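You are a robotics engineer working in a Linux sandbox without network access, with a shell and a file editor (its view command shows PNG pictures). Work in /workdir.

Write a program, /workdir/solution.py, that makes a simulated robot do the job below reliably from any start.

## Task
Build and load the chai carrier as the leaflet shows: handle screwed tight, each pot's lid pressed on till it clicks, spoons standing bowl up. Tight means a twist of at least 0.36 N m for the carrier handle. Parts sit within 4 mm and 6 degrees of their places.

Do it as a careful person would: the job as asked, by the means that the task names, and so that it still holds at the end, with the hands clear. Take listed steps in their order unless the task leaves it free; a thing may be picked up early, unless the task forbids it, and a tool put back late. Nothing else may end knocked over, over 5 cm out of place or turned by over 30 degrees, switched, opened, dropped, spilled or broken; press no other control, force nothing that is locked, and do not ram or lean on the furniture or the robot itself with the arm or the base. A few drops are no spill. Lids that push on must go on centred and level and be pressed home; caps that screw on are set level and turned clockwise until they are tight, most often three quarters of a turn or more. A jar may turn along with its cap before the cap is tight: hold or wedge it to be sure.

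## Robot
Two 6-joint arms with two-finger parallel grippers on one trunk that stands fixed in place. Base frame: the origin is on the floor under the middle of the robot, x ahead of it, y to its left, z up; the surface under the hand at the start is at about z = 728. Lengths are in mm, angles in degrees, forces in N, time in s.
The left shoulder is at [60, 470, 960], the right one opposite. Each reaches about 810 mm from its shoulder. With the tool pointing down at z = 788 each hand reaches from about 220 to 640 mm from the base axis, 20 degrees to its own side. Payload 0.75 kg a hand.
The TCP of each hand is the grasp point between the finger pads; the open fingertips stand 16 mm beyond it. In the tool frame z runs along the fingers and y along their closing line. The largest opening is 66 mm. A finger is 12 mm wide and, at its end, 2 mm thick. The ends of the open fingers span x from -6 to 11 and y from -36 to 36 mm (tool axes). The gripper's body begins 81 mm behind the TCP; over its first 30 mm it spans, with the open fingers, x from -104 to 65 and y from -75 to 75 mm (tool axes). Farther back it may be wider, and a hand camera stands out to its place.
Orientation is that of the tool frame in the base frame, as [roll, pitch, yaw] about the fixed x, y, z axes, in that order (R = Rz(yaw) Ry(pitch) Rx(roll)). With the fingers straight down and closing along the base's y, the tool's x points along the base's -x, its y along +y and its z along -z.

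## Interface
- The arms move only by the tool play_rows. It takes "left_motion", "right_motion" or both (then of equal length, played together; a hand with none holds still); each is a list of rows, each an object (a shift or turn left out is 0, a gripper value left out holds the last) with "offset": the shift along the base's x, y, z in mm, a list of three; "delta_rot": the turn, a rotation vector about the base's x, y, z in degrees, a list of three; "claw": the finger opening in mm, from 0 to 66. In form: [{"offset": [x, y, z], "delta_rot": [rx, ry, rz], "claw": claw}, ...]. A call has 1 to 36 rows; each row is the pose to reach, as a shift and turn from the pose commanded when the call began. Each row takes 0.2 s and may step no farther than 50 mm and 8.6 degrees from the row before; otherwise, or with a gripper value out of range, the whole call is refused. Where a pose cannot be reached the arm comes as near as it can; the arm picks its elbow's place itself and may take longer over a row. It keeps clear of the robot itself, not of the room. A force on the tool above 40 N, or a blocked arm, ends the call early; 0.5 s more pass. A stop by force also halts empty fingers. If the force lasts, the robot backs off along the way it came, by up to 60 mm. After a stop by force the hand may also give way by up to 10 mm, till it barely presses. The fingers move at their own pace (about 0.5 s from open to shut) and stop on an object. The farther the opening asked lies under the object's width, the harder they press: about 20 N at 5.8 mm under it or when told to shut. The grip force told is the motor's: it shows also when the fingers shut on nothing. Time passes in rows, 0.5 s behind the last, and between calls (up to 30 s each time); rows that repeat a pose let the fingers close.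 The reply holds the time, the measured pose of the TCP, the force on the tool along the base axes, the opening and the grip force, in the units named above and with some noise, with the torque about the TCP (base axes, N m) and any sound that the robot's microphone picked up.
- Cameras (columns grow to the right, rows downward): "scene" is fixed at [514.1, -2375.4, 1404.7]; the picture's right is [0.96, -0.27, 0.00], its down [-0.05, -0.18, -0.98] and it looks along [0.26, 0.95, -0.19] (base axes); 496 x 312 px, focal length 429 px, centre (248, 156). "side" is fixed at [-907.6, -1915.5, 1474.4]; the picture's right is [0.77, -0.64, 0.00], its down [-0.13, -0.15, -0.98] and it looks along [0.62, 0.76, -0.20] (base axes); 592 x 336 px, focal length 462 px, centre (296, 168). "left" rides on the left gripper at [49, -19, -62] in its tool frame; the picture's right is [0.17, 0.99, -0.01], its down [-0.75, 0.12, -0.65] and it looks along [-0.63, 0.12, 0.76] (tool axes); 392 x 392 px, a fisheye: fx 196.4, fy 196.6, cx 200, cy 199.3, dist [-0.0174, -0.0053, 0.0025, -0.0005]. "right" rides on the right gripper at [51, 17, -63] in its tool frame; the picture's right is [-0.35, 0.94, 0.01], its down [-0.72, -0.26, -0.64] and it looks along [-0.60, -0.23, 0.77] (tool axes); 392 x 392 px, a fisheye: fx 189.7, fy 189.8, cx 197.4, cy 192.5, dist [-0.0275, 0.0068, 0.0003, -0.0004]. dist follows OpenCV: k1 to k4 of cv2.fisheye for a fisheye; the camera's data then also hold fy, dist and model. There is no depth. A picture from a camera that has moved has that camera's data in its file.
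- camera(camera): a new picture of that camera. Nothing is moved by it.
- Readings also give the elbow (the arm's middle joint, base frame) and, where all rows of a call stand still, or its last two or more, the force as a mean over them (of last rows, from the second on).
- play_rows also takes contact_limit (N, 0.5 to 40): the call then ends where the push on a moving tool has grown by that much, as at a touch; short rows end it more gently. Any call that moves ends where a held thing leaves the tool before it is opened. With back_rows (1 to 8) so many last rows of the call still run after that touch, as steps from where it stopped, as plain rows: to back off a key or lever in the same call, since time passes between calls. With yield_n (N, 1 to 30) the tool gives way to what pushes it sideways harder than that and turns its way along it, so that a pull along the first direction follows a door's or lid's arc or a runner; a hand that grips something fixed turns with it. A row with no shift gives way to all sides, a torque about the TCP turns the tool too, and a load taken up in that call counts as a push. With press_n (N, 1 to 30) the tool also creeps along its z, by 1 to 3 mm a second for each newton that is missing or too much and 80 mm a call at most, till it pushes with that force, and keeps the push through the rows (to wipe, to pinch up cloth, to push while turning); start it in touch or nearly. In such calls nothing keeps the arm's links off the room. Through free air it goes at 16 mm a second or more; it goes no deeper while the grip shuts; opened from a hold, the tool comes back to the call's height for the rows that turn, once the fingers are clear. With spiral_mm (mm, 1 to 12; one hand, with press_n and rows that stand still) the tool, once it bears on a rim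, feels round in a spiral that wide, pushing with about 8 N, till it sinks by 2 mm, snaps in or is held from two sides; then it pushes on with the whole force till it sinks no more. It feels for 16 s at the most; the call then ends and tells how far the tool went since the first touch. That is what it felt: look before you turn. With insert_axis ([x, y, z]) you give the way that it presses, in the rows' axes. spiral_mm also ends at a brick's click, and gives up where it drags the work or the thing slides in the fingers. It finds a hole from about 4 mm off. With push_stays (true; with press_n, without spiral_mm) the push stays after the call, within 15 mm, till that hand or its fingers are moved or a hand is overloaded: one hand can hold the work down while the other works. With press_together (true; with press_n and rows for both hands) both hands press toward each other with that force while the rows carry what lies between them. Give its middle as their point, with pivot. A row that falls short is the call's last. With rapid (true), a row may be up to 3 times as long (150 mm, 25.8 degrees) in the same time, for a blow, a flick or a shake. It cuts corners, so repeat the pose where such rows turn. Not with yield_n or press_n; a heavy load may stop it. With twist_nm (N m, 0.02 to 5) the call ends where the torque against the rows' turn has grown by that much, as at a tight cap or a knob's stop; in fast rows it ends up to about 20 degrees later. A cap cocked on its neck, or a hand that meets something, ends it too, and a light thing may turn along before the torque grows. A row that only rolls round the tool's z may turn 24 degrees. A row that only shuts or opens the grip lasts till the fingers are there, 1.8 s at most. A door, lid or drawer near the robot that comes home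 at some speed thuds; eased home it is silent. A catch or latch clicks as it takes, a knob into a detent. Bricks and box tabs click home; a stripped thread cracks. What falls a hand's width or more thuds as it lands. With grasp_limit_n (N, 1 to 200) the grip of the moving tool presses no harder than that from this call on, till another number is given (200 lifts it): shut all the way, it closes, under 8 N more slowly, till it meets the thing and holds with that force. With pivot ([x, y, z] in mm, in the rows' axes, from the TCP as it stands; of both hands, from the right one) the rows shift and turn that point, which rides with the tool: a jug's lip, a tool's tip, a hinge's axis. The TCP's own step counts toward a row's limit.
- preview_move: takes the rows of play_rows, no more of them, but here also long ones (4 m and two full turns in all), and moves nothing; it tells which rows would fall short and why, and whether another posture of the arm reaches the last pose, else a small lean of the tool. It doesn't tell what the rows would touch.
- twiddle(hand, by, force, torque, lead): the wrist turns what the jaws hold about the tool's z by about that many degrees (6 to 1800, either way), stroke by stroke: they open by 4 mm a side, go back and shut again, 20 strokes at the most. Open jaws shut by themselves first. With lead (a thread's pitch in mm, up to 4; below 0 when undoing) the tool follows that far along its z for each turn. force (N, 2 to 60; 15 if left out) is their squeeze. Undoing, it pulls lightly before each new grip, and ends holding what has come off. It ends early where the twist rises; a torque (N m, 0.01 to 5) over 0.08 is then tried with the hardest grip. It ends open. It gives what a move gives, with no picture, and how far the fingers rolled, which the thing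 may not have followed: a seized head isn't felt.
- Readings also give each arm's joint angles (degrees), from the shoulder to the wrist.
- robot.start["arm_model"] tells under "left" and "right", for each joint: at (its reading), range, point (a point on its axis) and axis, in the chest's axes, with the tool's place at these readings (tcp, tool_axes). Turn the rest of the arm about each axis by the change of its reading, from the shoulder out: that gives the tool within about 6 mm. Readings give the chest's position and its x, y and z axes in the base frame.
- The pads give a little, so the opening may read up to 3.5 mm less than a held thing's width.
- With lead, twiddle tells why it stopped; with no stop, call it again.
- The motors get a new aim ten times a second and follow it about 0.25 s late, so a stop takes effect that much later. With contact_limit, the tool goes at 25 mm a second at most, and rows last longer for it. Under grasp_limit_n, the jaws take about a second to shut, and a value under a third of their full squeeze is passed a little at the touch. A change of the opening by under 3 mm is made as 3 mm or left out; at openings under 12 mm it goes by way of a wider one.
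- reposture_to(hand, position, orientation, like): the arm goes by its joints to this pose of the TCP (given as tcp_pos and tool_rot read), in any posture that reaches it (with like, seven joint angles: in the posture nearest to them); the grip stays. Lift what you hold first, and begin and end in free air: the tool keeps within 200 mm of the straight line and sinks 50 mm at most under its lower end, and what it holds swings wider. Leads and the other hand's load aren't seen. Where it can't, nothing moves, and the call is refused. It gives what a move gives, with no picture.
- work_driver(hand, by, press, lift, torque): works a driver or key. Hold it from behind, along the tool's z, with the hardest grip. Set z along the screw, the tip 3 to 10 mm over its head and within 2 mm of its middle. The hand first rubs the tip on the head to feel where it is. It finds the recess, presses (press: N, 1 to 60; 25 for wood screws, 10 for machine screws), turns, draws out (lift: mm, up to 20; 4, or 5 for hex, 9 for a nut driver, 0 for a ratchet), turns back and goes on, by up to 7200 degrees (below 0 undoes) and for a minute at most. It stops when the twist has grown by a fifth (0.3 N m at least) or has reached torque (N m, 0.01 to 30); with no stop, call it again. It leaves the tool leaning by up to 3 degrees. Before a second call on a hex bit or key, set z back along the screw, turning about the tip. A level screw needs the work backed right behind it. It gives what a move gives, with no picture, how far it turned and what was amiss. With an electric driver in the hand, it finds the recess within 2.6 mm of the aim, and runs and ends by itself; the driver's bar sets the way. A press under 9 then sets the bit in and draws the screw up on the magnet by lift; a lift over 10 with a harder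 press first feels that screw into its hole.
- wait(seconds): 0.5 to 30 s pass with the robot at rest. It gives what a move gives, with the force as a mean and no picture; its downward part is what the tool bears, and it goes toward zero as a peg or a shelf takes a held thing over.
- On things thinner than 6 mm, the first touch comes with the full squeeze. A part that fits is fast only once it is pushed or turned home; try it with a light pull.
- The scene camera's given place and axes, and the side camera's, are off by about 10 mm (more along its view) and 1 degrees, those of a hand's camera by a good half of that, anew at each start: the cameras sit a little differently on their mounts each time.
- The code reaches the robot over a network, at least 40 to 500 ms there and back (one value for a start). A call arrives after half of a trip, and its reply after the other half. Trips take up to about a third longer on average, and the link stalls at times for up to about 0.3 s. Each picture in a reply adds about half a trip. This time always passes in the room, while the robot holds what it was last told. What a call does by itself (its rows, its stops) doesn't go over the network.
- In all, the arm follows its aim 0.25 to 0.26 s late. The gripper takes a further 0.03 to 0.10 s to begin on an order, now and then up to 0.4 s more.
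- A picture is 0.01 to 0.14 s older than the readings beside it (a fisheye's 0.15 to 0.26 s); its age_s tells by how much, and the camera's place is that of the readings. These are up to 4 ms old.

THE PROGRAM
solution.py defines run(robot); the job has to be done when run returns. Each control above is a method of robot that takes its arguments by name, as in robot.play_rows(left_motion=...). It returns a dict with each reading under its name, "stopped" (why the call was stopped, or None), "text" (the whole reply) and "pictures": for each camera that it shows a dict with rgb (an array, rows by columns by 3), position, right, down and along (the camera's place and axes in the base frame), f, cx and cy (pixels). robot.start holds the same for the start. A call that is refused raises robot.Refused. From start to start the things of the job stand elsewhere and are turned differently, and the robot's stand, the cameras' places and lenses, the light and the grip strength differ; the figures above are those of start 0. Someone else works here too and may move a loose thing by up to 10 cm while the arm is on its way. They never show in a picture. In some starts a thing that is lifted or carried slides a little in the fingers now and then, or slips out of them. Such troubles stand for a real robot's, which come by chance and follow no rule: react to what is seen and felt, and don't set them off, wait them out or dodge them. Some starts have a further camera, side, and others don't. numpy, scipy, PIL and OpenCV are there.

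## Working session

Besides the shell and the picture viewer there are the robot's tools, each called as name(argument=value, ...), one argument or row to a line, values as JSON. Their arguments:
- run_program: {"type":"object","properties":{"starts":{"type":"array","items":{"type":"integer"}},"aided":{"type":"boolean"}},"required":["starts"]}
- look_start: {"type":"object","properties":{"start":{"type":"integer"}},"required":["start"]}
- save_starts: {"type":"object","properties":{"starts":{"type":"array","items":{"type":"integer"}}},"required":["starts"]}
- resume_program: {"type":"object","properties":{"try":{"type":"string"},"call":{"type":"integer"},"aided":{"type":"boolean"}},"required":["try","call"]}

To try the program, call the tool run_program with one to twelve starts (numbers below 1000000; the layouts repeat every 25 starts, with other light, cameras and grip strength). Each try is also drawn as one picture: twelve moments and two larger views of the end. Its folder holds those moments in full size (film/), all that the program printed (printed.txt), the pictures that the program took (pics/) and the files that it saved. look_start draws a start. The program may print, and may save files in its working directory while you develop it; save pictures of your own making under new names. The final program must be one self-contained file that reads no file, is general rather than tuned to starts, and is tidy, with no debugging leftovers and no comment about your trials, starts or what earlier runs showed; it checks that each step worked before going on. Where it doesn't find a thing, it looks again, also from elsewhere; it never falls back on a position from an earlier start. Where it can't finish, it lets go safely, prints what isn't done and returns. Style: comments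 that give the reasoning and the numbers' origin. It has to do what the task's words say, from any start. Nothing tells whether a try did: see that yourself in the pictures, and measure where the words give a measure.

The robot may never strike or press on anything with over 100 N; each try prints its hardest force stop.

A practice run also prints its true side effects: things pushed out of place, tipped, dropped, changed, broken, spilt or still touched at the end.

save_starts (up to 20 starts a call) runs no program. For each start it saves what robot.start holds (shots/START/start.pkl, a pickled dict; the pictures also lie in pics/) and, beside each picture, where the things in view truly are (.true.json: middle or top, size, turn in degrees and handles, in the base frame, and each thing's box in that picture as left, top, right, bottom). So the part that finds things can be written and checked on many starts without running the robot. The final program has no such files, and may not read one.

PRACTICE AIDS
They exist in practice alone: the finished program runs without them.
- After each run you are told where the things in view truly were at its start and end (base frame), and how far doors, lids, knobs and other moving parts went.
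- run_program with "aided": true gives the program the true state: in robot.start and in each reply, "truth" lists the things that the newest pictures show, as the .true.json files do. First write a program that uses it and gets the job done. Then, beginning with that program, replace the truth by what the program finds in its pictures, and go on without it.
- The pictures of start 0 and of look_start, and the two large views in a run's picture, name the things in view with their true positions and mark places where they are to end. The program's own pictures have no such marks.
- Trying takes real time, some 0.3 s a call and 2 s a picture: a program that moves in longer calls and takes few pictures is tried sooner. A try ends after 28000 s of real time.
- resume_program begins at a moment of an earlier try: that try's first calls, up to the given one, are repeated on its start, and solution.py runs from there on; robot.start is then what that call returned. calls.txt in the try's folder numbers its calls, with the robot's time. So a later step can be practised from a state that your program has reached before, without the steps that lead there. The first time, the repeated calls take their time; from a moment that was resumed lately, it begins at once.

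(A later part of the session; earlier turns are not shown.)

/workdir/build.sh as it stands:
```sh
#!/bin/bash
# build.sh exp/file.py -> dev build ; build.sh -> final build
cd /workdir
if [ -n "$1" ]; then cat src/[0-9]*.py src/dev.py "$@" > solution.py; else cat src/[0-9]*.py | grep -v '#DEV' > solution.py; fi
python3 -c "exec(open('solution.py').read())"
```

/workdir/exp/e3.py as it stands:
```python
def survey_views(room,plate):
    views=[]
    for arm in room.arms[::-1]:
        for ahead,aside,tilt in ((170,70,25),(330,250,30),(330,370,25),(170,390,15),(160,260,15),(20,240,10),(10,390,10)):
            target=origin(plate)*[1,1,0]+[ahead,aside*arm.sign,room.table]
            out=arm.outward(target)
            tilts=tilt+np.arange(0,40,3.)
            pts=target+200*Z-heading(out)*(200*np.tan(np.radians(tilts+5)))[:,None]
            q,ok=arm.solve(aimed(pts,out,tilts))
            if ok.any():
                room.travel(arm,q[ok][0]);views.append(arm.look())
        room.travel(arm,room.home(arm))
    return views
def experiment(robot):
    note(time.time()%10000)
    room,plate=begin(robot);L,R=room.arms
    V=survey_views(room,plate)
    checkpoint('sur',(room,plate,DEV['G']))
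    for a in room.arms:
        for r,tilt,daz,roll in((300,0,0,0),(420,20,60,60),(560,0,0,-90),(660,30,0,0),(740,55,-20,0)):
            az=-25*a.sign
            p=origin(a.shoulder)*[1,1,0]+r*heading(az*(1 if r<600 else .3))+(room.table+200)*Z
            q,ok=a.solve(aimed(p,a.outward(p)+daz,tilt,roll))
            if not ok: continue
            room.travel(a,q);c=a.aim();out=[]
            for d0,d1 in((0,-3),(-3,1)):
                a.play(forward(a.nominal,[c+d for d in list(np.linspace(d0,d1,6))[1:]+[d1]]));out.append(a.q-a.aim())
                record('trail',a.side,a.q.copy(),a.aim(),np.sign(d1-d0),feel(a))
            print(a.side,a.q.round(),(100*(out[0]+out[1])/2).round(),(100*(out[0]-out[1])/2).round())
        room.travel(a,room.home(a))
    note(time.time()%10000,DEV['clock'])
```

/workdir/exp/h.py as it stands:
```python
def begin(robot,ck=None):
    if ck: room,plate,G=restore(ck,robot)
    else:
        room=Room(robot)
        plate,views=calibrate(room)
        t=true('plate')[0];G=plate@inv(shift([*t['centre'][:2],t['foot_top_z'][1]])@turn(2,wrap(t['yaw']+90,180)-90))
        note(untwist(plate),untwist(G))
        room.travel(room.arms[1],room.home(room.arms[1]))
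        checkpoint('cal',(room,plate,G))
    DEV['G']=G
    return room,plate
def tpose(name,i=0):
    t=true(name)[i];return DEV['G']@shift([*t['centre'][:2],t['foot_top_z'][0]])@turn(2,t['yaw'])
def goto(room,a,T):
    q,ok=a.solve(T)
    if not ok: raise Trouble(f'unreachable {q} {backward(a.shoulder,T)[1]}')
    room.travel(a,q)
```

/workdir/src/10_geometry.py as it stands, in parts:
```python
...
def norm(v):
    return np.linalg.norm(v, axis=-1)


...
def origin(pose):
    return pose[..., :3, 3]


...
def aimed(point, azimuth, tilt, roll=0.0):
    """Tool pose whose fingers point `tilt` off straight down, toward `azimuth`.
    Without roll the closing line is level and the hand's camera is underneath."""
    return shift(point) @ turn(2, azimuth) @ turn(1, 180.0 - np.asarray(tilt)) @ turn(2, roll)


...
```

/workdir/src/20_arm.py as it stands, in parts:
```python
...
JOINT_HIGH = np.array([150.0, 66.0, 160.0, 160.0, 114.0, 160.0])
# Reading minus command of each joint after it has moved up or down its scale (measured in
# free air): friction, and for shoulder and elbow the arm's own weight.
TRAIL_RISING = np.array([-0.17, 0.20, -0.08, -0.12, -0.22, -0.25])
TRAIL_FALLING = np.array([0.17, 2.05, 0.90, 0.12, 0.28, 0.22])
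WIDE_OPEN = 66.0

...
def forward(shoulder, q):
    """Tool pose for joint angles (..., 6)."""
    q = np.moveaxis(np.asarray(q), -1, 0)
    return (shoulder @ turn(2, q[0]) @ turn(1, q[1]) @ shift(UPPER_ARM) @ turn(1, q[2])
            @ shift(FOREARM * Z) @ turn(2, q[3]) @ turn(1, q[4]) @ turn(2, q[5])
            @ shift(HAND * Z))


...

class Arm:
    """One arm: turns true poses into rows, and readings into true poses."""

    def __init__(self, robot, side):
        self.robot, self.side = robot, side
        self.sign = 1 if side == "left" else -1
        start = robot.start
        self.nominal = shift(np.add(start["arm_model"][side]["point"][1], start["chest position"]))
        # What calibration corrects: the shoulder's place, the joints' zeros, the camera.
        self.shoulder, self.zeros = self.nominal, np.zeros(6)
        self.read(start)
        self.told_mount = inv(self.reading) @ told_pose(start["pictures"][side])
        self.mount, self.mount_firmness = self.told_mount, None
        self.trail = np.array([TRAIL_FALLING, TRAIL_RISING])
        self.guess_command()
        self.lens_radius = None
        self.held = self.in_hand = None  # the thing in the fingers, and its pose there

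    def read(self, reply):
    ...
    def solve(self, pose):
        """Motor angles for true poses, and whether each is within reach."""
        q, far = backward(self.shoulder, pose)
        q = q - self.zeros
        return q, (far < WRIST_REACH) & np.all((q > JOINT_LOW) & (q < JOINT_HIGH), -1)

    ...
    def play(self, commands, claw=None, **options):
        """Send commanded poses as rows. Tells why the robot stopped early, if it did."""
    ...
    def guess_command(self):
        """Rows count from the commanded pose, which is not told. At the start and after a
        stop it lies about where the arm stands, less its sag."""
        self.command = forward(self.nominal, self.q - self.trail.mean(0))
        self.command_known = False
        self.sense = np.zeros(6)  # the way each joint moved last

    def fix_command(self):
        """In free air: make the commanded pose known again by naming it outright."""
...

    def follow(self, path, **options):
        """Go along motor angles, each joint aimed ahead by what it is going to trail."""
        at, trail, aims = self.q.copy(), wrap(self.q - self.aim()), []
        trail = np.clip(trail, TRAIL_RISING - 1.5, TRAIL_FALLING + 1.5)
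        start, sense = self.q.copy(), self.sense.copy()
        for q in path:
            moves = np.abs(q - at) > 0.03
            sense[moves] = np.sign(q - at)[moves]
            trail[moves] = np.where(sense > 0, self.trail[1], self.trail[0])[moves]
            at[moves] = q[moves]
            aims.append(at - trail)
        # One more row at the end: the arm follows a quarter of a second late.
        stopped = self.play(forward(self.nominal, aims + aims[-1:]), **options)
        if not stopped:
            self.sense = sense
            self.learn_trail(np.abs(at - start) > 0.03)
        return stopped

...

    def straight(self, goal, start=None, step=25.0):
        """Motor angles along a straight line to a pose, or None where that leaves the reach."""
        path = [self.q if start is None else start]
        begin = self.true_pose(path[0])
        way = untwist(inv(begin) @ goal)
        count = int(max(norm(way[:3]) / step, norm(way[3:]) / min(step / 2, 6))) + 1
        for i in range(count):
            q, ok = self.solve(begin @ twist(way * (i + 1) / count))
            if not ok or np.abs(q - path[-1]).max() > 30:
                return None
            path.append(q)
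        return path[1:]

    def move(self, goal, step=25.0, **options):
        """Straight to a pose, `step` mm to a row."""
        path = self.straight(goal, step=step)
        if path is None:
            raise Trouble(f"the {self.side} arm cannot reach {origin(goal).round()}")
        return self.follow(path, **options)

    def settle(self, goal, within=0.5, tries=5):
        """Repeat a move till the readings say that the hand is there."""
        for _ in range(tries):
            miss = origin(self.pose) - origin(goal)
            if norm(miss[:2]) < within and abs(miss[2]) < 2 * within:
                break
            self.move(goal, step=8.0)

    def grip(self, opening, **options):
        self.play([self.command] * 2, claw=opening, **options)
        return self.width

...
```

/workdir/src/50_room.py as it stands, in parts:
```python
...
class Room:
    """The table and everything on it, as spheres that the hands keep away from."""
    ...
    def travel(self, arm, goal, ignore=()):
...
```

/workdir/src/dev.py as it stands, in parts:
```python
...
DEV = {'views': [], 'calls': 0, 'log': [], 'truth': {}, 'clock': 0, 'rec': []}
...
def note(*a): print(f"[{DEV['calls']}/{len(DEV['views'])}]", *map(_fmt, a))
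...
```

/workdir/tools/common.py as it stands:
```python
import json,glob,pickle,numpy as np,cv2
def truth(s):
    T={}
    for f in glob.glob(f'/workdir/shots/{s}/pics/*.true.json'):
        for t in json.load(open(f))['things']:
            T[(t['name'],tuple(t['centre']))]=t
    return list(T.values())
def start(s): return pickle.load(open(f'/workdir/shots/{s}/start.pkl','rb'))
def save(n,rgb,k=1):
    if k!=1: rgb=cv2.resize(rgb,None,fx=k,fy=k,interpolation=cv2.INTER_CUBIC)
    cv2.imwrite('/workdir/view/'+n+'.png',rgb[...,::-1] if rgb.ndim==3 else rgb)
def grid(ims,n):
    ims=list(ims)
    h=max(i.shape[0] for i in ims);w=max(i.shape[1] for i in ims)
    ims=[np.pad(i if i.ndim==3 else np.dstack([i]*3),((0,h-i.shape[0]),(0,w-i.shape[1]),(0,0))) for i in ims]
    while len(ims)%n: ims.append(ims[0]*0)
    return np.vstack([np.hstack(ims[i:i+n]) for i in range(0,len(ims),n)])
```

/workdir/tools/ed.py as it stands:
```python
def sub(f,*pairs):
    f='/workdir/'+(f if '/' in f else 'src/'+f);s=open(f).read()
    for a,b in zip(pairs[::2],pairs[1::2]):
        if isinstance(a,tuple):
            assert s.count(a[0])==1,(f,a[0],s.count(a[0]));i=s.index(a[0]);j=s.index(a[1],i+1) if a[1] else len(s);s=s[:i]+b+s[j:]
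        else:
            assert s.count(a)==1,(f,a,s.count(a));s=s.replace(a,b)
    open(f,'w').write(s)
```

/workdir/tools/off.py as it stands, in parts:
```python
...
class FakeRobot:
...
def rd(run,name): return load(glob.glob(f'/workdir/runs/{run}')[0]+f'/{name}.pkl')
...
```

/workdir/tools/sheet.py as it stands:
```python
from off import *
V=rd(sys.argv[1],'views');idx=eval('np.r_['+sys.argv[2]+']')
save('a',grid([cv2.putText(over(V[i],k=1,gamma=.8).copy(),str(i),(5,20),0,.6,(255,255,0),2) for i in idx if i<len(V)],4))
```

run_program(
  starts=[0],
  aided=true,
)

```text
start 0: the program ran to its end; ended at 201 s after 171 calls; force stops 0; side effects: none; picture: runs/010_start0/film.png
truly, at the start (base frame, mm): carrier base middle [554.0, 19.0, 756.0], turned -101.0 degrees; spacer sleeve middle [410.0, -347.0, 745.0], turned -123.0 degrees; ring plate middle [339.0, 1.0, 746.0], turned 92.0 degrees; cutting glass middle [497.0, -400.0, 771.0], turned -138.0 degrees; cutting glass middle [292.0, 387.0, 771.0], turned -138.0 degrees; cutting glass middle [403.0, 269.0, 771.0], turned 19.0 degrees; cutting glass middle [507.0, 334.0, 771.0], turned -68.0 degrees; cutting glass middle [764.0, 327.0, 771.0], turned -46.0 degrees; cutting glass middle [758.0, -216.0, 771.0], turned 13.0 degrees; white sugar pot middle [330.0, 253.0, 763.0], turned 76.0 degrees; green fennel pot middle [559.0, 260.0, 763.0], turned -41.0 degrees; stirring spoon middle [315.0, -263.0, 794.0], turned 116.0 degrees; stirring spoon middle [301.0, -306.0, 794.0], turned 159.0 degrees; carrier handle middle [530.0, -258.0, 740.0], turned 180.0 degrees; white pot lid middle [653.0, -245.0, 742.0], turned -159.0 degrees; green pot lid middle [425.0, -264.0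, 742.0], turned -17.0 degrees
truly, at the end (base frame, mm): carrier base middle [554.0, 19.0, 756.0], turned -101.0 degrees; spacer sleeve middle [410.0, -347.0, 745.0], turned -123.0 degrees; ring plate middle [339.0, 1.0, 746.0], turned 92.0 degrees; cutting glass middle [497.0, -400.0, 771.0], turned -138.0 degrees; cutting glass middle [292.0, 387.0, 771.0], turned -138.0 degrees; cutting glass middle [403.0, 269.0, 771.0], turned 19.0 degrees; cutting glass middle [507.0, 334.0, 771.0], turned -68.0 degrees; cutting glass middle [764.0, 327.0, 771.0], turned -46.0 degrees; cutting glass middle [758.0, -216.0, 771.0], turned 13.0 degrees; white sugar pot middle [330.0, 253.0, 763.0], turned 76.0 degrees; green fennel pot middle [559.0, 260.0, 763.0], turned -41.0 degrees; stirring spoon middle [315.0, -263.0, 794.0], turned 116.0 degrees; stirring spoon middle [301.0, -306.0, 794.0], turned 159.0 degrees; carrier handle middle [530.0, -258.0, 740.0], turned 180.0 degrees; white pot lid middle [653.0, -245.0, 742.0], turned -159.0 degrees; green pot lid middle [425.0, -264.0, 742.0], turned -17.0 degrees
```

```bash
cd /workdir; cat > p.sh <<'E'
#!/bin/bash
cat /workdir/runs/$1*/printed.txt | cut -c1-${2:-220} | grep -v '^ *$'
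E
chmod +x p.sh; ./p.sh 010
```

```text
joint 0 0.05 [-0.3  0.2  0.9  0.2  0.2 -0.4]
0 0 1 11 14 23 31 31 39 39 47 47 49 63 63 63 63 63 63 63 62 62 60 60 52 54 54 54 44
1 0 1 6 6 18 6 6 14 14 9 9 7 12 12 12 16 16 16 16 18 18 18 18 18 27 32 32 37
2 0 -2 -14 -14 -19 -1 -1 -18 -18 -17 -17 -14 -18 -18 -18 -32 -32 -32 -32 -34 -34 -35 -35 -38 -39 -47 -47 -56
4 0 1 -12 -12 -9 -26 -25 -16 -16 -22 -22 -23 -24 -24 -24 -15 -15 -15 -15 -14 -14 -13 -13 -10 -8 5 5 9
joint 2 0.12 [ 0.2  0.6  0.3  0.1  0.3 -0.1]
0 -1 -1 -1 -1 0 -4 -5 -2 -3 -3 -2 -2 -7 -6 -6 -6 -5 -10 -10 -10 -16 -13 -12 -12 -12 -16 -14 -12
1 2 2 -7 -7 -1 -3 -3 -7 -3 -5 1 1 -2 -4 -4 -4 -1 -5 -6 -2 -1 -9 -7 -7 -4 -4 -1 3
2 -3 -3 13 13 42 81 92 126 118 125 116 116 126 128 128 128 123 127 129 115 114 115 73 73 24 24 23 16
4 1 1 -25 -25 -52 -78 -78 -69 -46 -49 -47 -47 -53 -54 -54 -54 -42 -11 -12 -3 -3 -16 -6 -6 20 20 -2 1
joint 1 -0.25 [ 0.   0.6  0.5 -0.   0.3  0.1]
0 0 -1 2 -1 0 1 1 1 1 3 3 1 2 2 2 2 -2 -2 -2 -2 -5 -1 -1 1 1 4 -1 1
1 0 -9 -7 0 -1 -3 -3 -3 -3 -46 -48 -82 -105 -105 -106 -105 -105 -106 -107 -110 -112 -112 -111 -107 -107 -80 -60 -55
2 0 14 -12 -26 -23 -21 -22 -22 -22 -26 -32 -23 -25 -25 -26 -25 -25 -25 -22 -17 3 0 1 -7 -7 -4 -2 -10
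4 0 -15 -12 -25 -26 -17 -15 -15 -15 -38 -30 -15 -30 -30 -28 -30 -30 -30 -41 -43 -71 -48 -50 -36 -36 -36 -18 -45
joint 0 0.05 [-0.2  0.4  0.6 -0.1  0.3  0.3]
0 0 15 19 22 23 24 23 39 39 46 48 51 56 56 56 56 59 59 59 59 56 56 56 54 50 48 34 34
1 0 -3 1 0 5 1 2 2 2 5 4 28 30 30 30 29 24 24 26 26 28 27 29 29 28 28 27 27
2 0 7 8 16 2 12 9 14 14 3 5 -42 -42 -42 -42 -43 -41 -41 -45 -45 -50 -48 -51 -51 -49 -49 -43 -43
4 0 -4 -9 -16 -17 -33 -32 -36 -36 -28 -29 -6 -7 -7 -7 -5 -3 -3 -2 -2 -8 -9 -8 -8 -9 -9 -14 -14
joint 2 0.12 [ 0.2  0.7  0.2 -0.   0.2  0. ]
0 -1 -5 -6 -7 -6 -6 -7 -7 -4 -5 -5 -8 -9 -8 -8 -8 -8 -9 -8 -7 -7 -9 -6 -6 -6 -7 -8 -11
1 -4 0 6 5 2 -2 -2 -1 3 4 1 3 2 4 4 -2 -2 11 11 9 9 -5 4 7 7 5 3 5
2 12 22 35 40 53 60 60 74 76 113 162 151 156 152 152 166 165 116 114 116 116 117 86 79 79 57 31 22
4 -18 -32 -32 -35 -45 -8 -8 -23 -19 -16 -53 6 -8 -6 -6 -13 -3 43 -14 -16 -16 -2 -20 -16 -16 8 26 33
joint 1 -0.25 [ 0.1  0.7  0.4  0.4  0.5 -0.3]
0 -3 3 4 4 -3 -3 -3 -4 1 -1 -1 -4 1 -2 -2 -2 -2 -1 1 -1 -1 -2 -3 -2 -5 -1 -2 -1
1 -2 -2 -5 1 -2 0 0 -1 -6 -26 -45 -62 -103 -108 -108 -111 -108 -110 -109 -109 -109 -110 -110 -107 -106 -97 -84 -18
2 14 -4 -3 -18 -6 -14 -14 -11 -6 -5 1 -20 -27 -15 -16 -9 -16 -14 -12 -11 -12 -6 -8 -6 8 12 7 4
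4 -22 -44 -32 -13 -32 -36 -36 -17 -68 -69 -36 -38 -30 -47 -46 -60 -36 -76 -29 -40 -39 -43 -62 -67 -23 -35 -74 -26
real 117 cpu 1
```

```bash
cd /workdir/tools; cat > t4.py <<'E'
from off import *
R=[r[3] for r in rd('010_start0','rec') if r[0]=='r']
N=Arm(FakeRobot(start(0)),'left').nominal
def six(q):
    T=forward(N,q);return np.r_[origin(T),Rotation.from_matrix(T[:3,:3]).as_euler('xyz',degrees=True)%360]
for j,aim,q,f in R[:15]+R[84:98]+R[140:160]: print(six(aim),six(q),f[0])
E
python3 t4.py
```

```text
[405.23  97.77 926.43 179.88   1.38 132.54] [400.4  99.8 919.9 179.7   0.1 132.5] [-11.6  11.2  -1.5]
[405.56  98.07 926.43 179.88   1.38 132.59] [400.5  99.8 919.9 179.7   0.1 132.5] [-11.1  11.7  -1.4]
[405.88  98.37 926.43 179.88   1.38 132.64] [401.8  99.7 920.1 179.7   0.3 132.5] [-5.7  5.6  0.5]
[406.21  98.68 926.43 179.88   1.38 132.69] [402.   99.9 920.1 179.7   0.3 132.5] [-6.9  5.3  1. ]
[406.53  98.98 926.43 179.88   1.38 132.74] [402.6 100.4 919.3 179.7   0.2 132.5] [-11.6  11.2  -1.1]
[406.86  99.28 926.43 179.88   1.38 132.79] [403.  101.  919.4 179.7   0.3 132.5] [-11.6  11.6  -2.5]
[407.18  99.58 926.43 179.88   1.38 132.84] [403.  101.  919.4 179.7   0.3 132.7] [-10.3  10.8  -1.3]
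[407.5   99.89 926.43 179.88   1.38 132.89] [403.8 101.2 919.6 179.7   0.3 132.8] [-11.5  11.8  -3. ]
[407.83 100.19 926.43 179.88   1.38 132.94] [403.8 101.2 919.6 179.7   0.3 132.8] [-12.5  12.8  -2.7]
[408.15 100.5  926.43 179.88   1.38 132.99] [404.4 101.5 920.  179.7   0.4 132.9] [-12.7  11.9  -2. ]
[408.47 100.8  926.43 179.88   1.38 133.04] [404.4 101.5 920.  179.7   0.4 132.9] [-9.  9. -2.]
[408.79 101.1  926.43 179.88   1.38 133.09] [404.5 101.7 920.  179.7   0.4 132.9] [-10.   10.2  -1.4]
[409.11 101.41 926.43 179.88   1.38 133.14] [405.5 102.4 919.8 179.7   0.4 133. ] [-6.6  6.3 -0.6]
[409.11 101.41 926.43 179.88   1.38 133.14] [405.5 102.4 919.8 179.7   0.4 133. ] [-7.2  6.1 -0.3]
[409.11 101.41 926.43 179.88   1.38 133.14] [405.5 102.4 919.8 179.7   0.4 133. ] [-6.6  5.8 -0.3]
[545.15  29.48 929.24 180.28  36.31 138.15] [540.7  30.1 919.1 180.2  34.9 137.7] [-12.6  10.6   1.1]
[545.53  29.9  929.24 180.28  36.31 138.2 ] [541.6  31.3 919.  180.3  34.9 137.9] [-9.   8.1  1.3]
[545.92  30.33 929.24 180.28  36.31 138.25] [541.9  31.5 918.6 180.3  34.9 137.9] [-11.7   9.9   1.5]
[546.3   30.75 929.24 180.28  36.31 138.3 ] [542.   31.8 918.3 180.3  34.9 137.9] [-14.4  11.3  -0.5]
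[546.68  31.18 929.24 180.28  36.31 138.35] [543.3  32.4 918.7 180.   35.  138. ] [-9.3  8.6  1. ]
[547.07  31.6  929.24 180.28  36.31 138.4 ] [543.4  32.4 918.8 180.   35.1 138. ] [-5.9  5.   1. ]
[547.45  32.03 929.24 180.28  36.31 138.45] [543.4  32.3 918.8 180.   35.1 138. ] [-6.   4.3  1.4]
[547.83  32.45 929.24 180.28  36.31 138.5 ] [544.5  33.6 918.6 180.   35.1 138.1] [-11.3  10.2   0.1]
[548.21  32.88 929.24 180.28  36.31 138.55] [544.5  33.6 918.6 180.   35.1 138.1] [-12.9  10.   -0.6]
[548.6   33.31 929.24 180.28  36.31 138.6 ] [545.2  34.1 918.9 180.   35.1 138.2] [-2.2  1.4  2. ]
[548.98  33.73 929.24 180.28  36.31 138.65] [545.3  34.3 918.9 180.   35.1 138.2] [-10.7   8.    0. ]
[549.36  34.16 929.24 180.28  36.31 138.7 ] [546.5  34.1 919.  180.   35.1 138.4] [-15.   13.2  -1.4]
[549.74  34.59 929.24 180.28  36.31 138.75] [547.   34.6 918.9 180.   35.1 138.5] [-10.3   9.1   0.5]
[549.74  34.59 929.24 180.28  36.31 138.75] [547.   34.6 918.9 180.   35.1 138.5] [-11.    9.2  -0.3]
[544.86  28.97 932.1  180.28  36.56 138.1 ] [542.6  32.  916.3 180.2  34.7 138.1] [-12.5  10.6  -1.4]
[544.95  28.89 934.96 180.28  36.81 138.11] [543.7  31.2 918.  180.3  35.1 138.1] [0.3 1.5 0.9]
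[545.02  28.82 937.82 180.29  37.06 138.11] [543.5  31.5 918.  180.3  35.  138.1] [-11.5   9.5  -2.9]
[545.09  28.76 940.68 180.29  37.31 138.11] [543.5  31.5 918.  180.3  34.9 138.1] [-1.5  0.6 -1.2]
[545.15  28.71 943.55 180.29  37.56 138.11] [543.7  31.6 917.9 180.   35.  138. ] [ 3.9 -2.7 -1.1]
[545.19  28.67 946.41 180.29  37.81 138.11] [544.   31.3 918.3 180.   35.1 138. ] [ 5.2 -4.6 -1.2]
[545.23  28.63 949.27 180.29  38.06 138.11] [544.   31.3 918.3 180.   35.1 138. ] [ 4.6 -3.4 -3.7]
[545.26  28.6  952.14 180.3   38.31 138.11] [543.5  31.7 917.9 180.   34.9 138. ] [ 0.1  0.5 -5.2]
[545.28  28.59 955.   180.3   38.56 138.11] [544.4  30.8 919.1 180.2  35.4 138.1] [ 15.  -14.9  -1.7]
[545.3   28.57 957.86 180.3   38.81 138.12] [544.4  30.6 921.3 180.2  35.6 138.1] [ 11.8 -10.8  -2.5]
[545.3   28.57 960.73 180.3   39.06 138.12] [543.6  31.3 922.4 180.2  35.4 138.1] [ 10.7 -10.1  -3.1]
[545.29  28.58 963.59 180.3   39.31 138.12] [544.3  30.6 925.9 180.2  35.8 138.2] [ 5.1 -5.1 -4.8]
[545.28  28.59 966.46 180.31  39.56 138.12] [545.   31.  930.9 180.   36.2 138. ] [ 15.6 -12.8  -1.2]
[545.28  28.59 966.46 180.31  39.56 138.12] [545.1  31.  930.9 179.9  36.3 138. ] [ 16.1 -14.   -0.9]
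[545.28  28.59 966.46 180.31  39.56 138.12] [545.1  31.  931.  179.9  36.3 138. ] [ 16.2 -14.   -0.7]
[545.29  28.58 963.59 180.3   39.31 138.12] [545.2  30.9 931.1 179.9  36.4 138. ] [ 3.7 -3.1 -3.6]
[545.3   28.57 960.73 180.3   39.06 138.12] [544.9  31.2 930.8 179.9  36.2 138. ] [ 6.8 -5.7 -2.2]
[545.3   28.57 957.86 180.3   38.81 138.12] [545.7  30.5 931.7 179.9  36.6 138. ] [ 14.3 -11.7   0.6]
[545.28  28.59 955.   180.3   38.56 138.11] [544.7  31.5 930.5 180.   36.1 138.1] [-5.9  5.7 -5.2]
[545.26  28.6  952.14 180.3   38.31 138.11] [544.8  31.2 930.6 180.   36.2 138.1] [ 5.9 -5.8  0.6]
```

```bash
cd /workdir; cat > exp/e4.py <<'E'
def experiment(robot):
    room=Room(robot);L,R=room.arms;L.fix_command()
    p=np.array([560,470,950.]);room.travel(L,L.solve(aimed(p,0,0))[0])
    for name,off,rot in(('z',[0,0,.2],[0,0,0]),('x',[-.2,0,0],[0,0,0]),('y',[0,.2,0],[0,0,0]),('pitch',[0,0,0],[0,.1,0]),('tiny',[0,0,.02],[0,0,0]),('z1',[0,0,1],[0,0,0])):
        out=[]
        for k in range(16):
            L.read(robot.play_rows(left_motion=[dict(offset=off,delta_rot=rot)]*3));r=L.reply
            out.append(np.r_[r['left_tcp_pos'],np.mod(np.add(r['left_tool_rot'],[0,180,0]),360),r.get('left_mean force',r['left_wrist_force'])])
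        out=np.array(out);out[:,:6]-=out[0,:6];print(name)
        for i,n in enumerate('x y z r p w fx fy fz'.split()):print('  ',n,*np.int32((out[:,i]*10).round()))
E
./build.sh exp/h.py exp/e4.py
```

```text
(no output)
```

run_program(
  starts=[0],
  aided=true,
)

```text
start 0: the program ran to its end; ended at 154 s after 98 calls; force stops 0; side effects: none; picture: runs/011_start0/film.png
truly, at the start (base frame, mm): carrier base middle [554.0, 19.0, 756.0], turned -101.0 degrees; spacer sleeve middle [410.0, -347.0, 745.0], turned -123.0 degrees; ring plate middle [339.0, 1.0, 746.0], turned 92.0 degrees; cutting glass middle [497.0, -400.0, 771.0], turned -138.0 degrees; cutting glass middle [292.0, 387.0, 771.0], turned -138.0 degrees; cutting glass middle [403.0, 269.0, 771.0], turned 19.0 degrees; cutting glass middle [507.0, 334.0, 771.0], turned -68.0 degrees; cutting glass middle [764.0, 327.0, 771.0], turned -46.0 degrees; cutting glass middle [758.0, -216.0, 771.0], turned 13.0 degrees; white sugar pot middle [330.0, 253.0, 763.0], turned 76.0 degrees; green fennel pot middle [559.0, 260.0, 763.0], turned -41.0 degrees; stirring spoon middle [315.0, -263.0, 794.0], turned 116.0 degrees; stirring spoon middle [301.0, -306.0, 794.0], turned 159.0 degrees; carrier handle middle [530.0, -258.0, 740.0], turned 180.0 degrees; white pot lid middle [653.0, -245.0, 742.0], turned -159.0 degrees; green pot lid middle [425.0, -264.0, 742.0], turned -17.0 degrees
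truly, at the end (base frame, mm): carrier base middle [554.0, 19.0, 756.0], turned -101.0 degrees; spacer sleeve middle [410.0, -347.0, 745.0], turned -123.0 degrees; ring plate middle [339.0, 1.0, 746.0], turned 92.0 degrees; cutting glass middle [497.0, -400.0, 771.0], turned -138.0 degrees; cutting glass middle [292.0, 387.0, 771.0], turned -138.0 degrees; cutting glass middle [403.0, 269.0, 771.0], turned 19.0 degrees; cutting glass middle [507.0, 334.0, 771.0], turned -68.0 degrees; cutting glass middle [764.0, 327.0, 771.0], turned -46.0 degrees; cutting glass middle [758.0, -216.0, 771.0], turned 13.0 degrees; white sugar pot middle [330.0, 253.0, 763.0], turned 76.0 degrees; green fennel pot middle [559.0, 260.0, 763.0], turned -41.0 degrees; stirring spoon middle [315.0, -263.0, 794.0], turned 116.0 degrees; stirring spoon middle [301.0, -306.0, 794.0], turned 159.0 degrees; carrier handle middle [530.0, -258.0, 740.0], turned 180.0 degrees; white pot lid middle [653.0, -245.0, 742.0], turned -159.0 degrees; green pot lid middle [425.0, -264.0, 742.0], turned -17.0 degrees
```

```bash
cd /workdir; ./p.sh 011
```

```text
z
   x 0 0 0 1 1 1 1 7 7 7 7 3 4 3 3 4
   y 0 1 1 1 1 1 1 2 2 2 2 2 2 2 2 2
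   z 0 0 1 2 2 2 2 12 12 13 13 13 13 13 13 13
   r 0 0 0 0 0 0 0 0 0 0 0 0 0 0 0 0
   p 0 0 0 1 1 1 1 2 2 2 2 1 1 1 1 1
   w 0 0 0 0 0 0 0 0 0 0 0 0 0 0 0 0
   fx -171 -171 -137 -167 -166 -165 -166 -170 -172 -169 -171 -159 -163 -161 -162 -162
   fy -7 -7 -6 -6 -6 -6 -9 -9 -8 -7 -7 -7 -9 -5 -7 -4
   fz -30 -28 -18 -34 -36 -37 -36 -42 -43 -42 -38 -39 -44 -44 -43 -45
x
   x 0 0 0 0 0 0 0 0 0 0 -2 -2 -2 -2 -2 -2
   y 0 1 1 1 1 4 4 4 4 4 4 4 4 4 4 4
   z 0 0 0 0 0 0 0 0 0 0 -3 -3 -3 -4 -4 -4
   r 0 0 0 0 0 0 0 0 0 0 0 0 0 0 0 0
   p 0 0 0 0 0 0 0 0 0 0 -1 -1 -1 -1 -1 -1
   w 0 0 0 0 0 0 0 0 0 0 0 0 0 0 0 0
   fx -162 -129 -122 -119 -123 -36 -22 8 6 5 92 96 92 95 93 97
   fy -5 -8 -6 -5 -7 -4 -6 -6 -5 -5 -8 -3 -7 -2 -3 -8
   fz -42 -34 -29 -30 -30 0 6 15 14 11 36 38 37 35 39 41
y
   x 0 0 0 -1 -1 -1 -3 -3 -3 -3 -3 -3 -14 -14 -14 -14
   y 0 0 0 5 5 5 8 8 8 13 13 13 23 23 23 23
   z 0 0 0 -2 -2 -2 -1 -2 -2 -2 -2 -2 -19 -19 -19 -19
   r 0 0 0 0 0 0 0 0 0 0 0 0 0 0 0 0
   p 0 0 0 0 0 0 0 0 0 0 0 0 -3 -3 -3 -3
   w 0 0 0 0 0 0 0 0 0 0 0 0 0 0 0 0
   fx 92 92 92 94 95 94 82 83 84 87 84 90 108 110 114 117
   fy -5 -5 -5 -4 -5 -4 -8 -5 -7 -6 -3 -4 -5 -5 -5 -5
   fz 42 41 41 38 40 43 33 31 34 32 36 32 41 40 38 34
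pitch
   x 0 0 0 0 0 0 -12 -12 -12 -16 -16 -15 -15 -15 -15 -15
   y 0 0 0 0 0 0 5 5 5 8 8 8 8 8 8 9
   z 0 0 0 0 0 0 9 9 9 23 23 23 23 23 23 48
   r 0 0 0 0 0 0 1 1 1 0 0 0 0 0 0 1
   p 0 0 0 0 0 0 -4 -4 -4 -5 -5 -5 -5 -5 -5 -9
   w 0 0 0 0 0 0 0 0 0 0 0 0 0 0 0 0
   fx 113 116 114 114 114 114 -109 5 5 -136 -163 -160 -161 -161 -159 -180
   fy -6 -4 -9 -6 -7 -4 -7 -1 -3 -5 -6 -3 -1 -4 -4 -3
   fz 36 37 37 39 38 36 -38 5 6 -43 -42 -42 -44 -42 -44 -40
tiny
   x 0 0 0 0 0 0 0 0 0 0 0 1 1 1 1 1
   y 0 0 0 0 0 0 0 0 0 0 0 0 0 0 0 0
   z 0 0 0 0 0 0 0 0 0 0 0 0 0 0 0 0
   r 0 0 0 0 0 0 0 0 0 0 0 0 0 0 0 0
   p 0 0 0 0 0 0 0 0 0 0 0 0 0 0 0 0
   w 0 0 0 0 0 0 0 0 0 0 0 0 0 0 0 0
   fx -187 -184 -183 -183 -182 -183 -180 -180 -181 -180 -180 -179 -181 -178 -182 -182
   fy -5 -4 -2 -1 -4 -7 -3 -5 -1 -6 -3 -4 -4 -4 -3 -1
   fz -41 -41 -43 -41 -40 -41 -40 -40 -40 -45 -44 -44 -42 -43 -40 -41
z1
   x 0 4 -1 1 1 -4 -1 3 -1 -1 4 -1 -1 5 4 5
   y 0 2 2 0 0 0 1 2 2 2 1 0 0 2 2 2
   z 0 14 14 31 31 32 46 65 65 65 85 92 92 119 119 136
   r 0 0 0 0 0 0 0 0 0 0 0 0 0 0 0 0
   p 0 1 -1 0 0 -2 -1 0 -1 -1 -1 -2 -2 -1 -2 -1
   w 0 1 1 1 1 1 1 1 1 1 1 1 1 1 1 1
   fx -170 -180 -162 -174 -134 -164 -168 -145 -159 -164 -137 -162 -169 -171 -150 -169
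   fy -6 -4 -6 -4 -1 -8 -6 -3 -6 -7 -6 -1 -4 -6 -5 -4
   fz -40 -43 -42 -44 -34 -43 -43 -36 -47 -46 -37 -50 -48 -49 -43 -51
real 99 cpu 1
```

```bash
cd /workdir/tools; python3 sheet.py 009_start23 20:32
```

```text
(no output)
```

View /workdir/view/a.png

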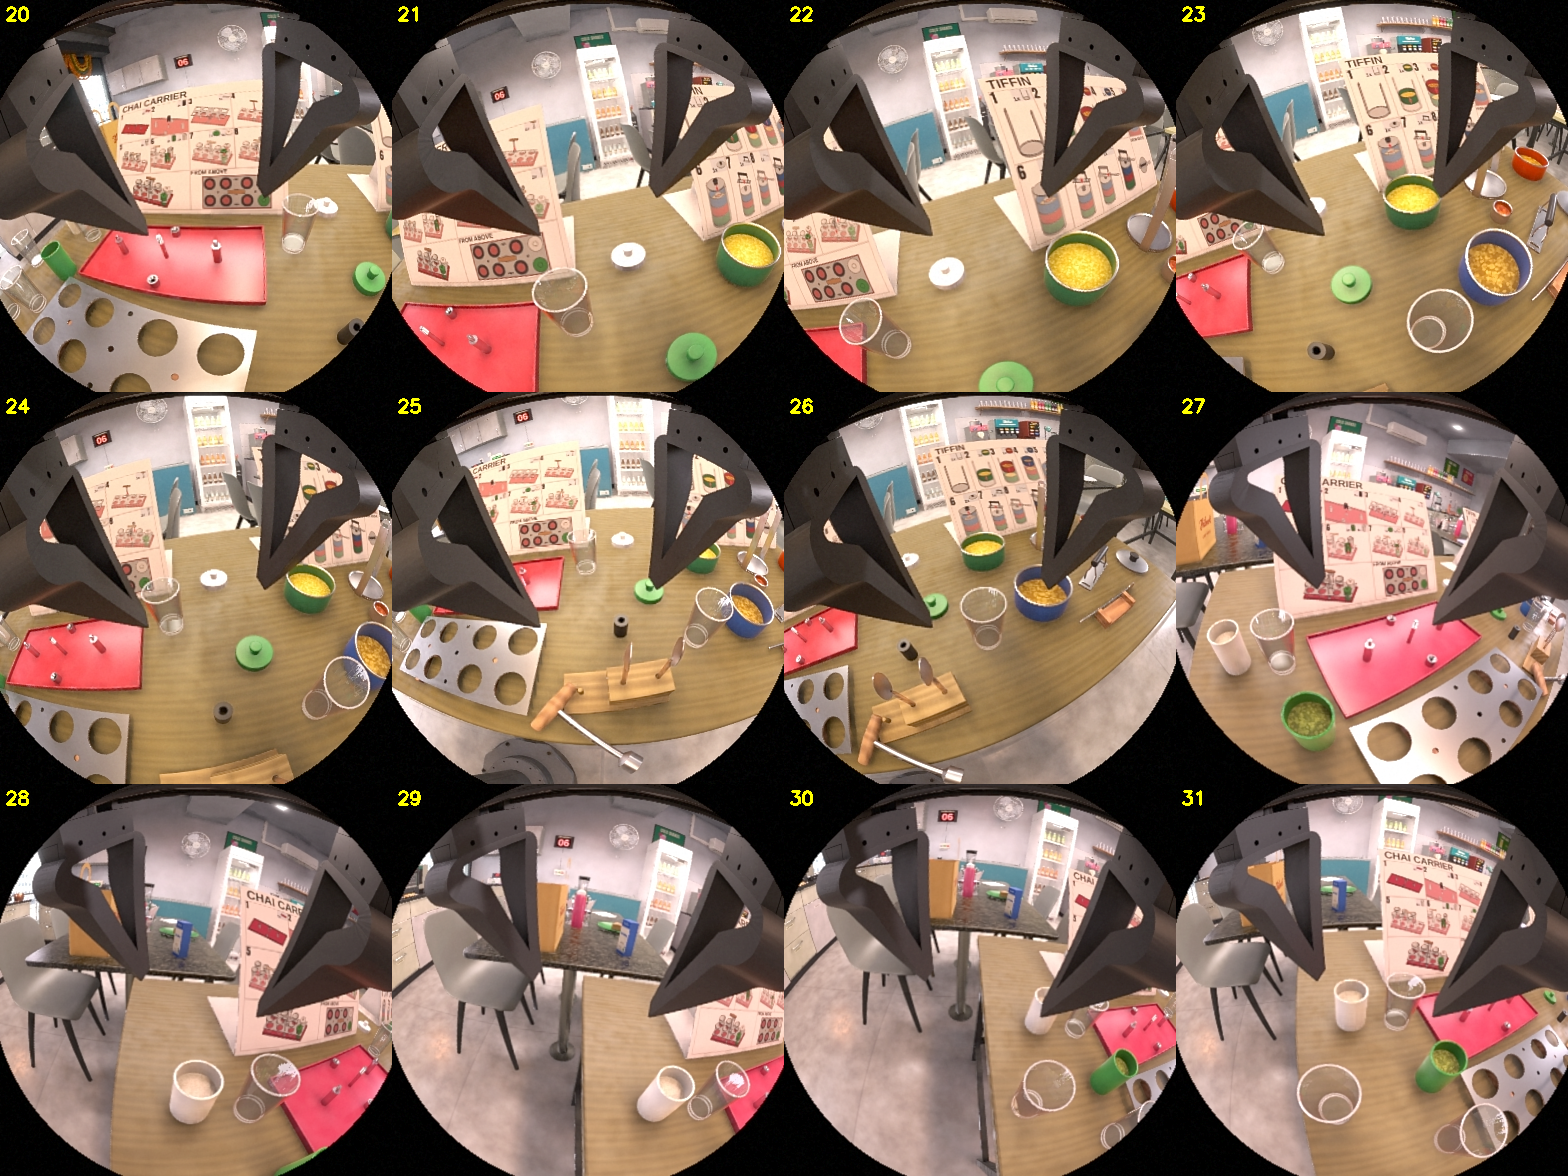

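```bash
cd /workdir/tools; cat > e.py <<'E'
from ed import sub
sub('20_arm.py',('# Reading minus command of each','WIDE_OPEN = '),'',
'class Arm:','''def trails(q):
    """Reading minus command of each joint after it has moved down its scale (first row) or
    up it (second row). Measured in free air; the shoulder's share grows as it leans out."""
    out = np.sin(np.radians(q[1]))
    sag = np.array([0, 0.92 + out, 0.42, 0, 0, 0])
    friction = np.array([0.15, 0.92 + 0.52 * out, 0.38, 0.2, 0.26, 0.15])
    return np.array([sag + friction, sag - friction])


class Arm:''',
'''        self.trail = np.array([TRAIL_FALLING, TRAIL_RISING])
        self.guess_command()''','''        self.extra_trail = np.zeros((2, 6))
        self.guess_command()''',
'self.q - self.trail.mean(0)','self.q - trails(self.q).mean(0)',
'''        self.trail = np.array([TRAIL_FALLING, TRAIL_RISING])

''','''
''',
('    def follow(','    def straight('),'''    def follow(self, path, effort=0.0, **options):
        """Go along motor angles, each joint aimed ahead by what it is going to trail, and
        by `effort` more. A joint that need not move keeps its aim."""
        at, aim, aims = self.q.copy(), self.aim() - self.effort, []
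        for q in path:
            moves = np.abs(q - at) > 0.04
            self.sense[moves] = np.sign(q - at)[moves]
            at[moves] = q[moves]
            aim = np.where(moves, at - np.choose(self.sense > 0, trails(q) + self.extra_trail), aim)
            aims.append(aim + effort)
        self.effort = effort
        # One more row at the end: the arm follows a quarter of a second late.
        return self.play(forward(self.nominal, aims + aims[-1:]), **options)

    def learn_trail(self, start):
        """After a slow move through free air: friction and load differ from the usual."""
        if self.command_known:
            seen = np.clip(self.q - self.aim() - trails(self.q), -0.8, 0.8)
            went = np.array([self.q - start < -0.15, self.q - start > 0.15]) & (self.sense == [[-1], [1]])
            self.extra_trail += 0.4 * (seen - self.extra_trail) * went

''',
'''        self.sense = np.zeros(6)  # the way each joint moved last
''','''        self.sense = np.zeros(6)  # the way each joint moved last
        self.effort = 0.0
''',
('    def settle(','    def grip('),'''    def settle(self, goal, within=0.7, tries=5):
        """In free air: repeat a move till the readings say that the hand is there. The
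        motors' aims come in steps, so each try lands anew within about 0.6 mm."""
        for _ in range(tries):
            miss, start = origin(self.pose) - origin(goal), self.q
            if norm(miss[:2]) < within and abs(miss[2]) < within + 1:
                break
            self.move(goal, step=12.0)
            self.learn_trail(start)

''')
E
python3 e.py; cd ..; python3 - <<'E'
s=open('exp/e3.py').read()
s=s[:s.index("    for a in room.arms:\n        for r,tilt")]+"    note(time.time()%10000,DEV['clock'])\n"
s=s.replace("(330,370,25),(170,390,15),(160,260,15),(20,240,10),(10,390,10)","(300,350,20),(150,370,10),(160,240,15),(10,230,5),(0,360,5)")
open('exp/e3.py','w').write(s)
E
./build.sh exp/h.py exp/e3.py
```

```text
(no output)
```

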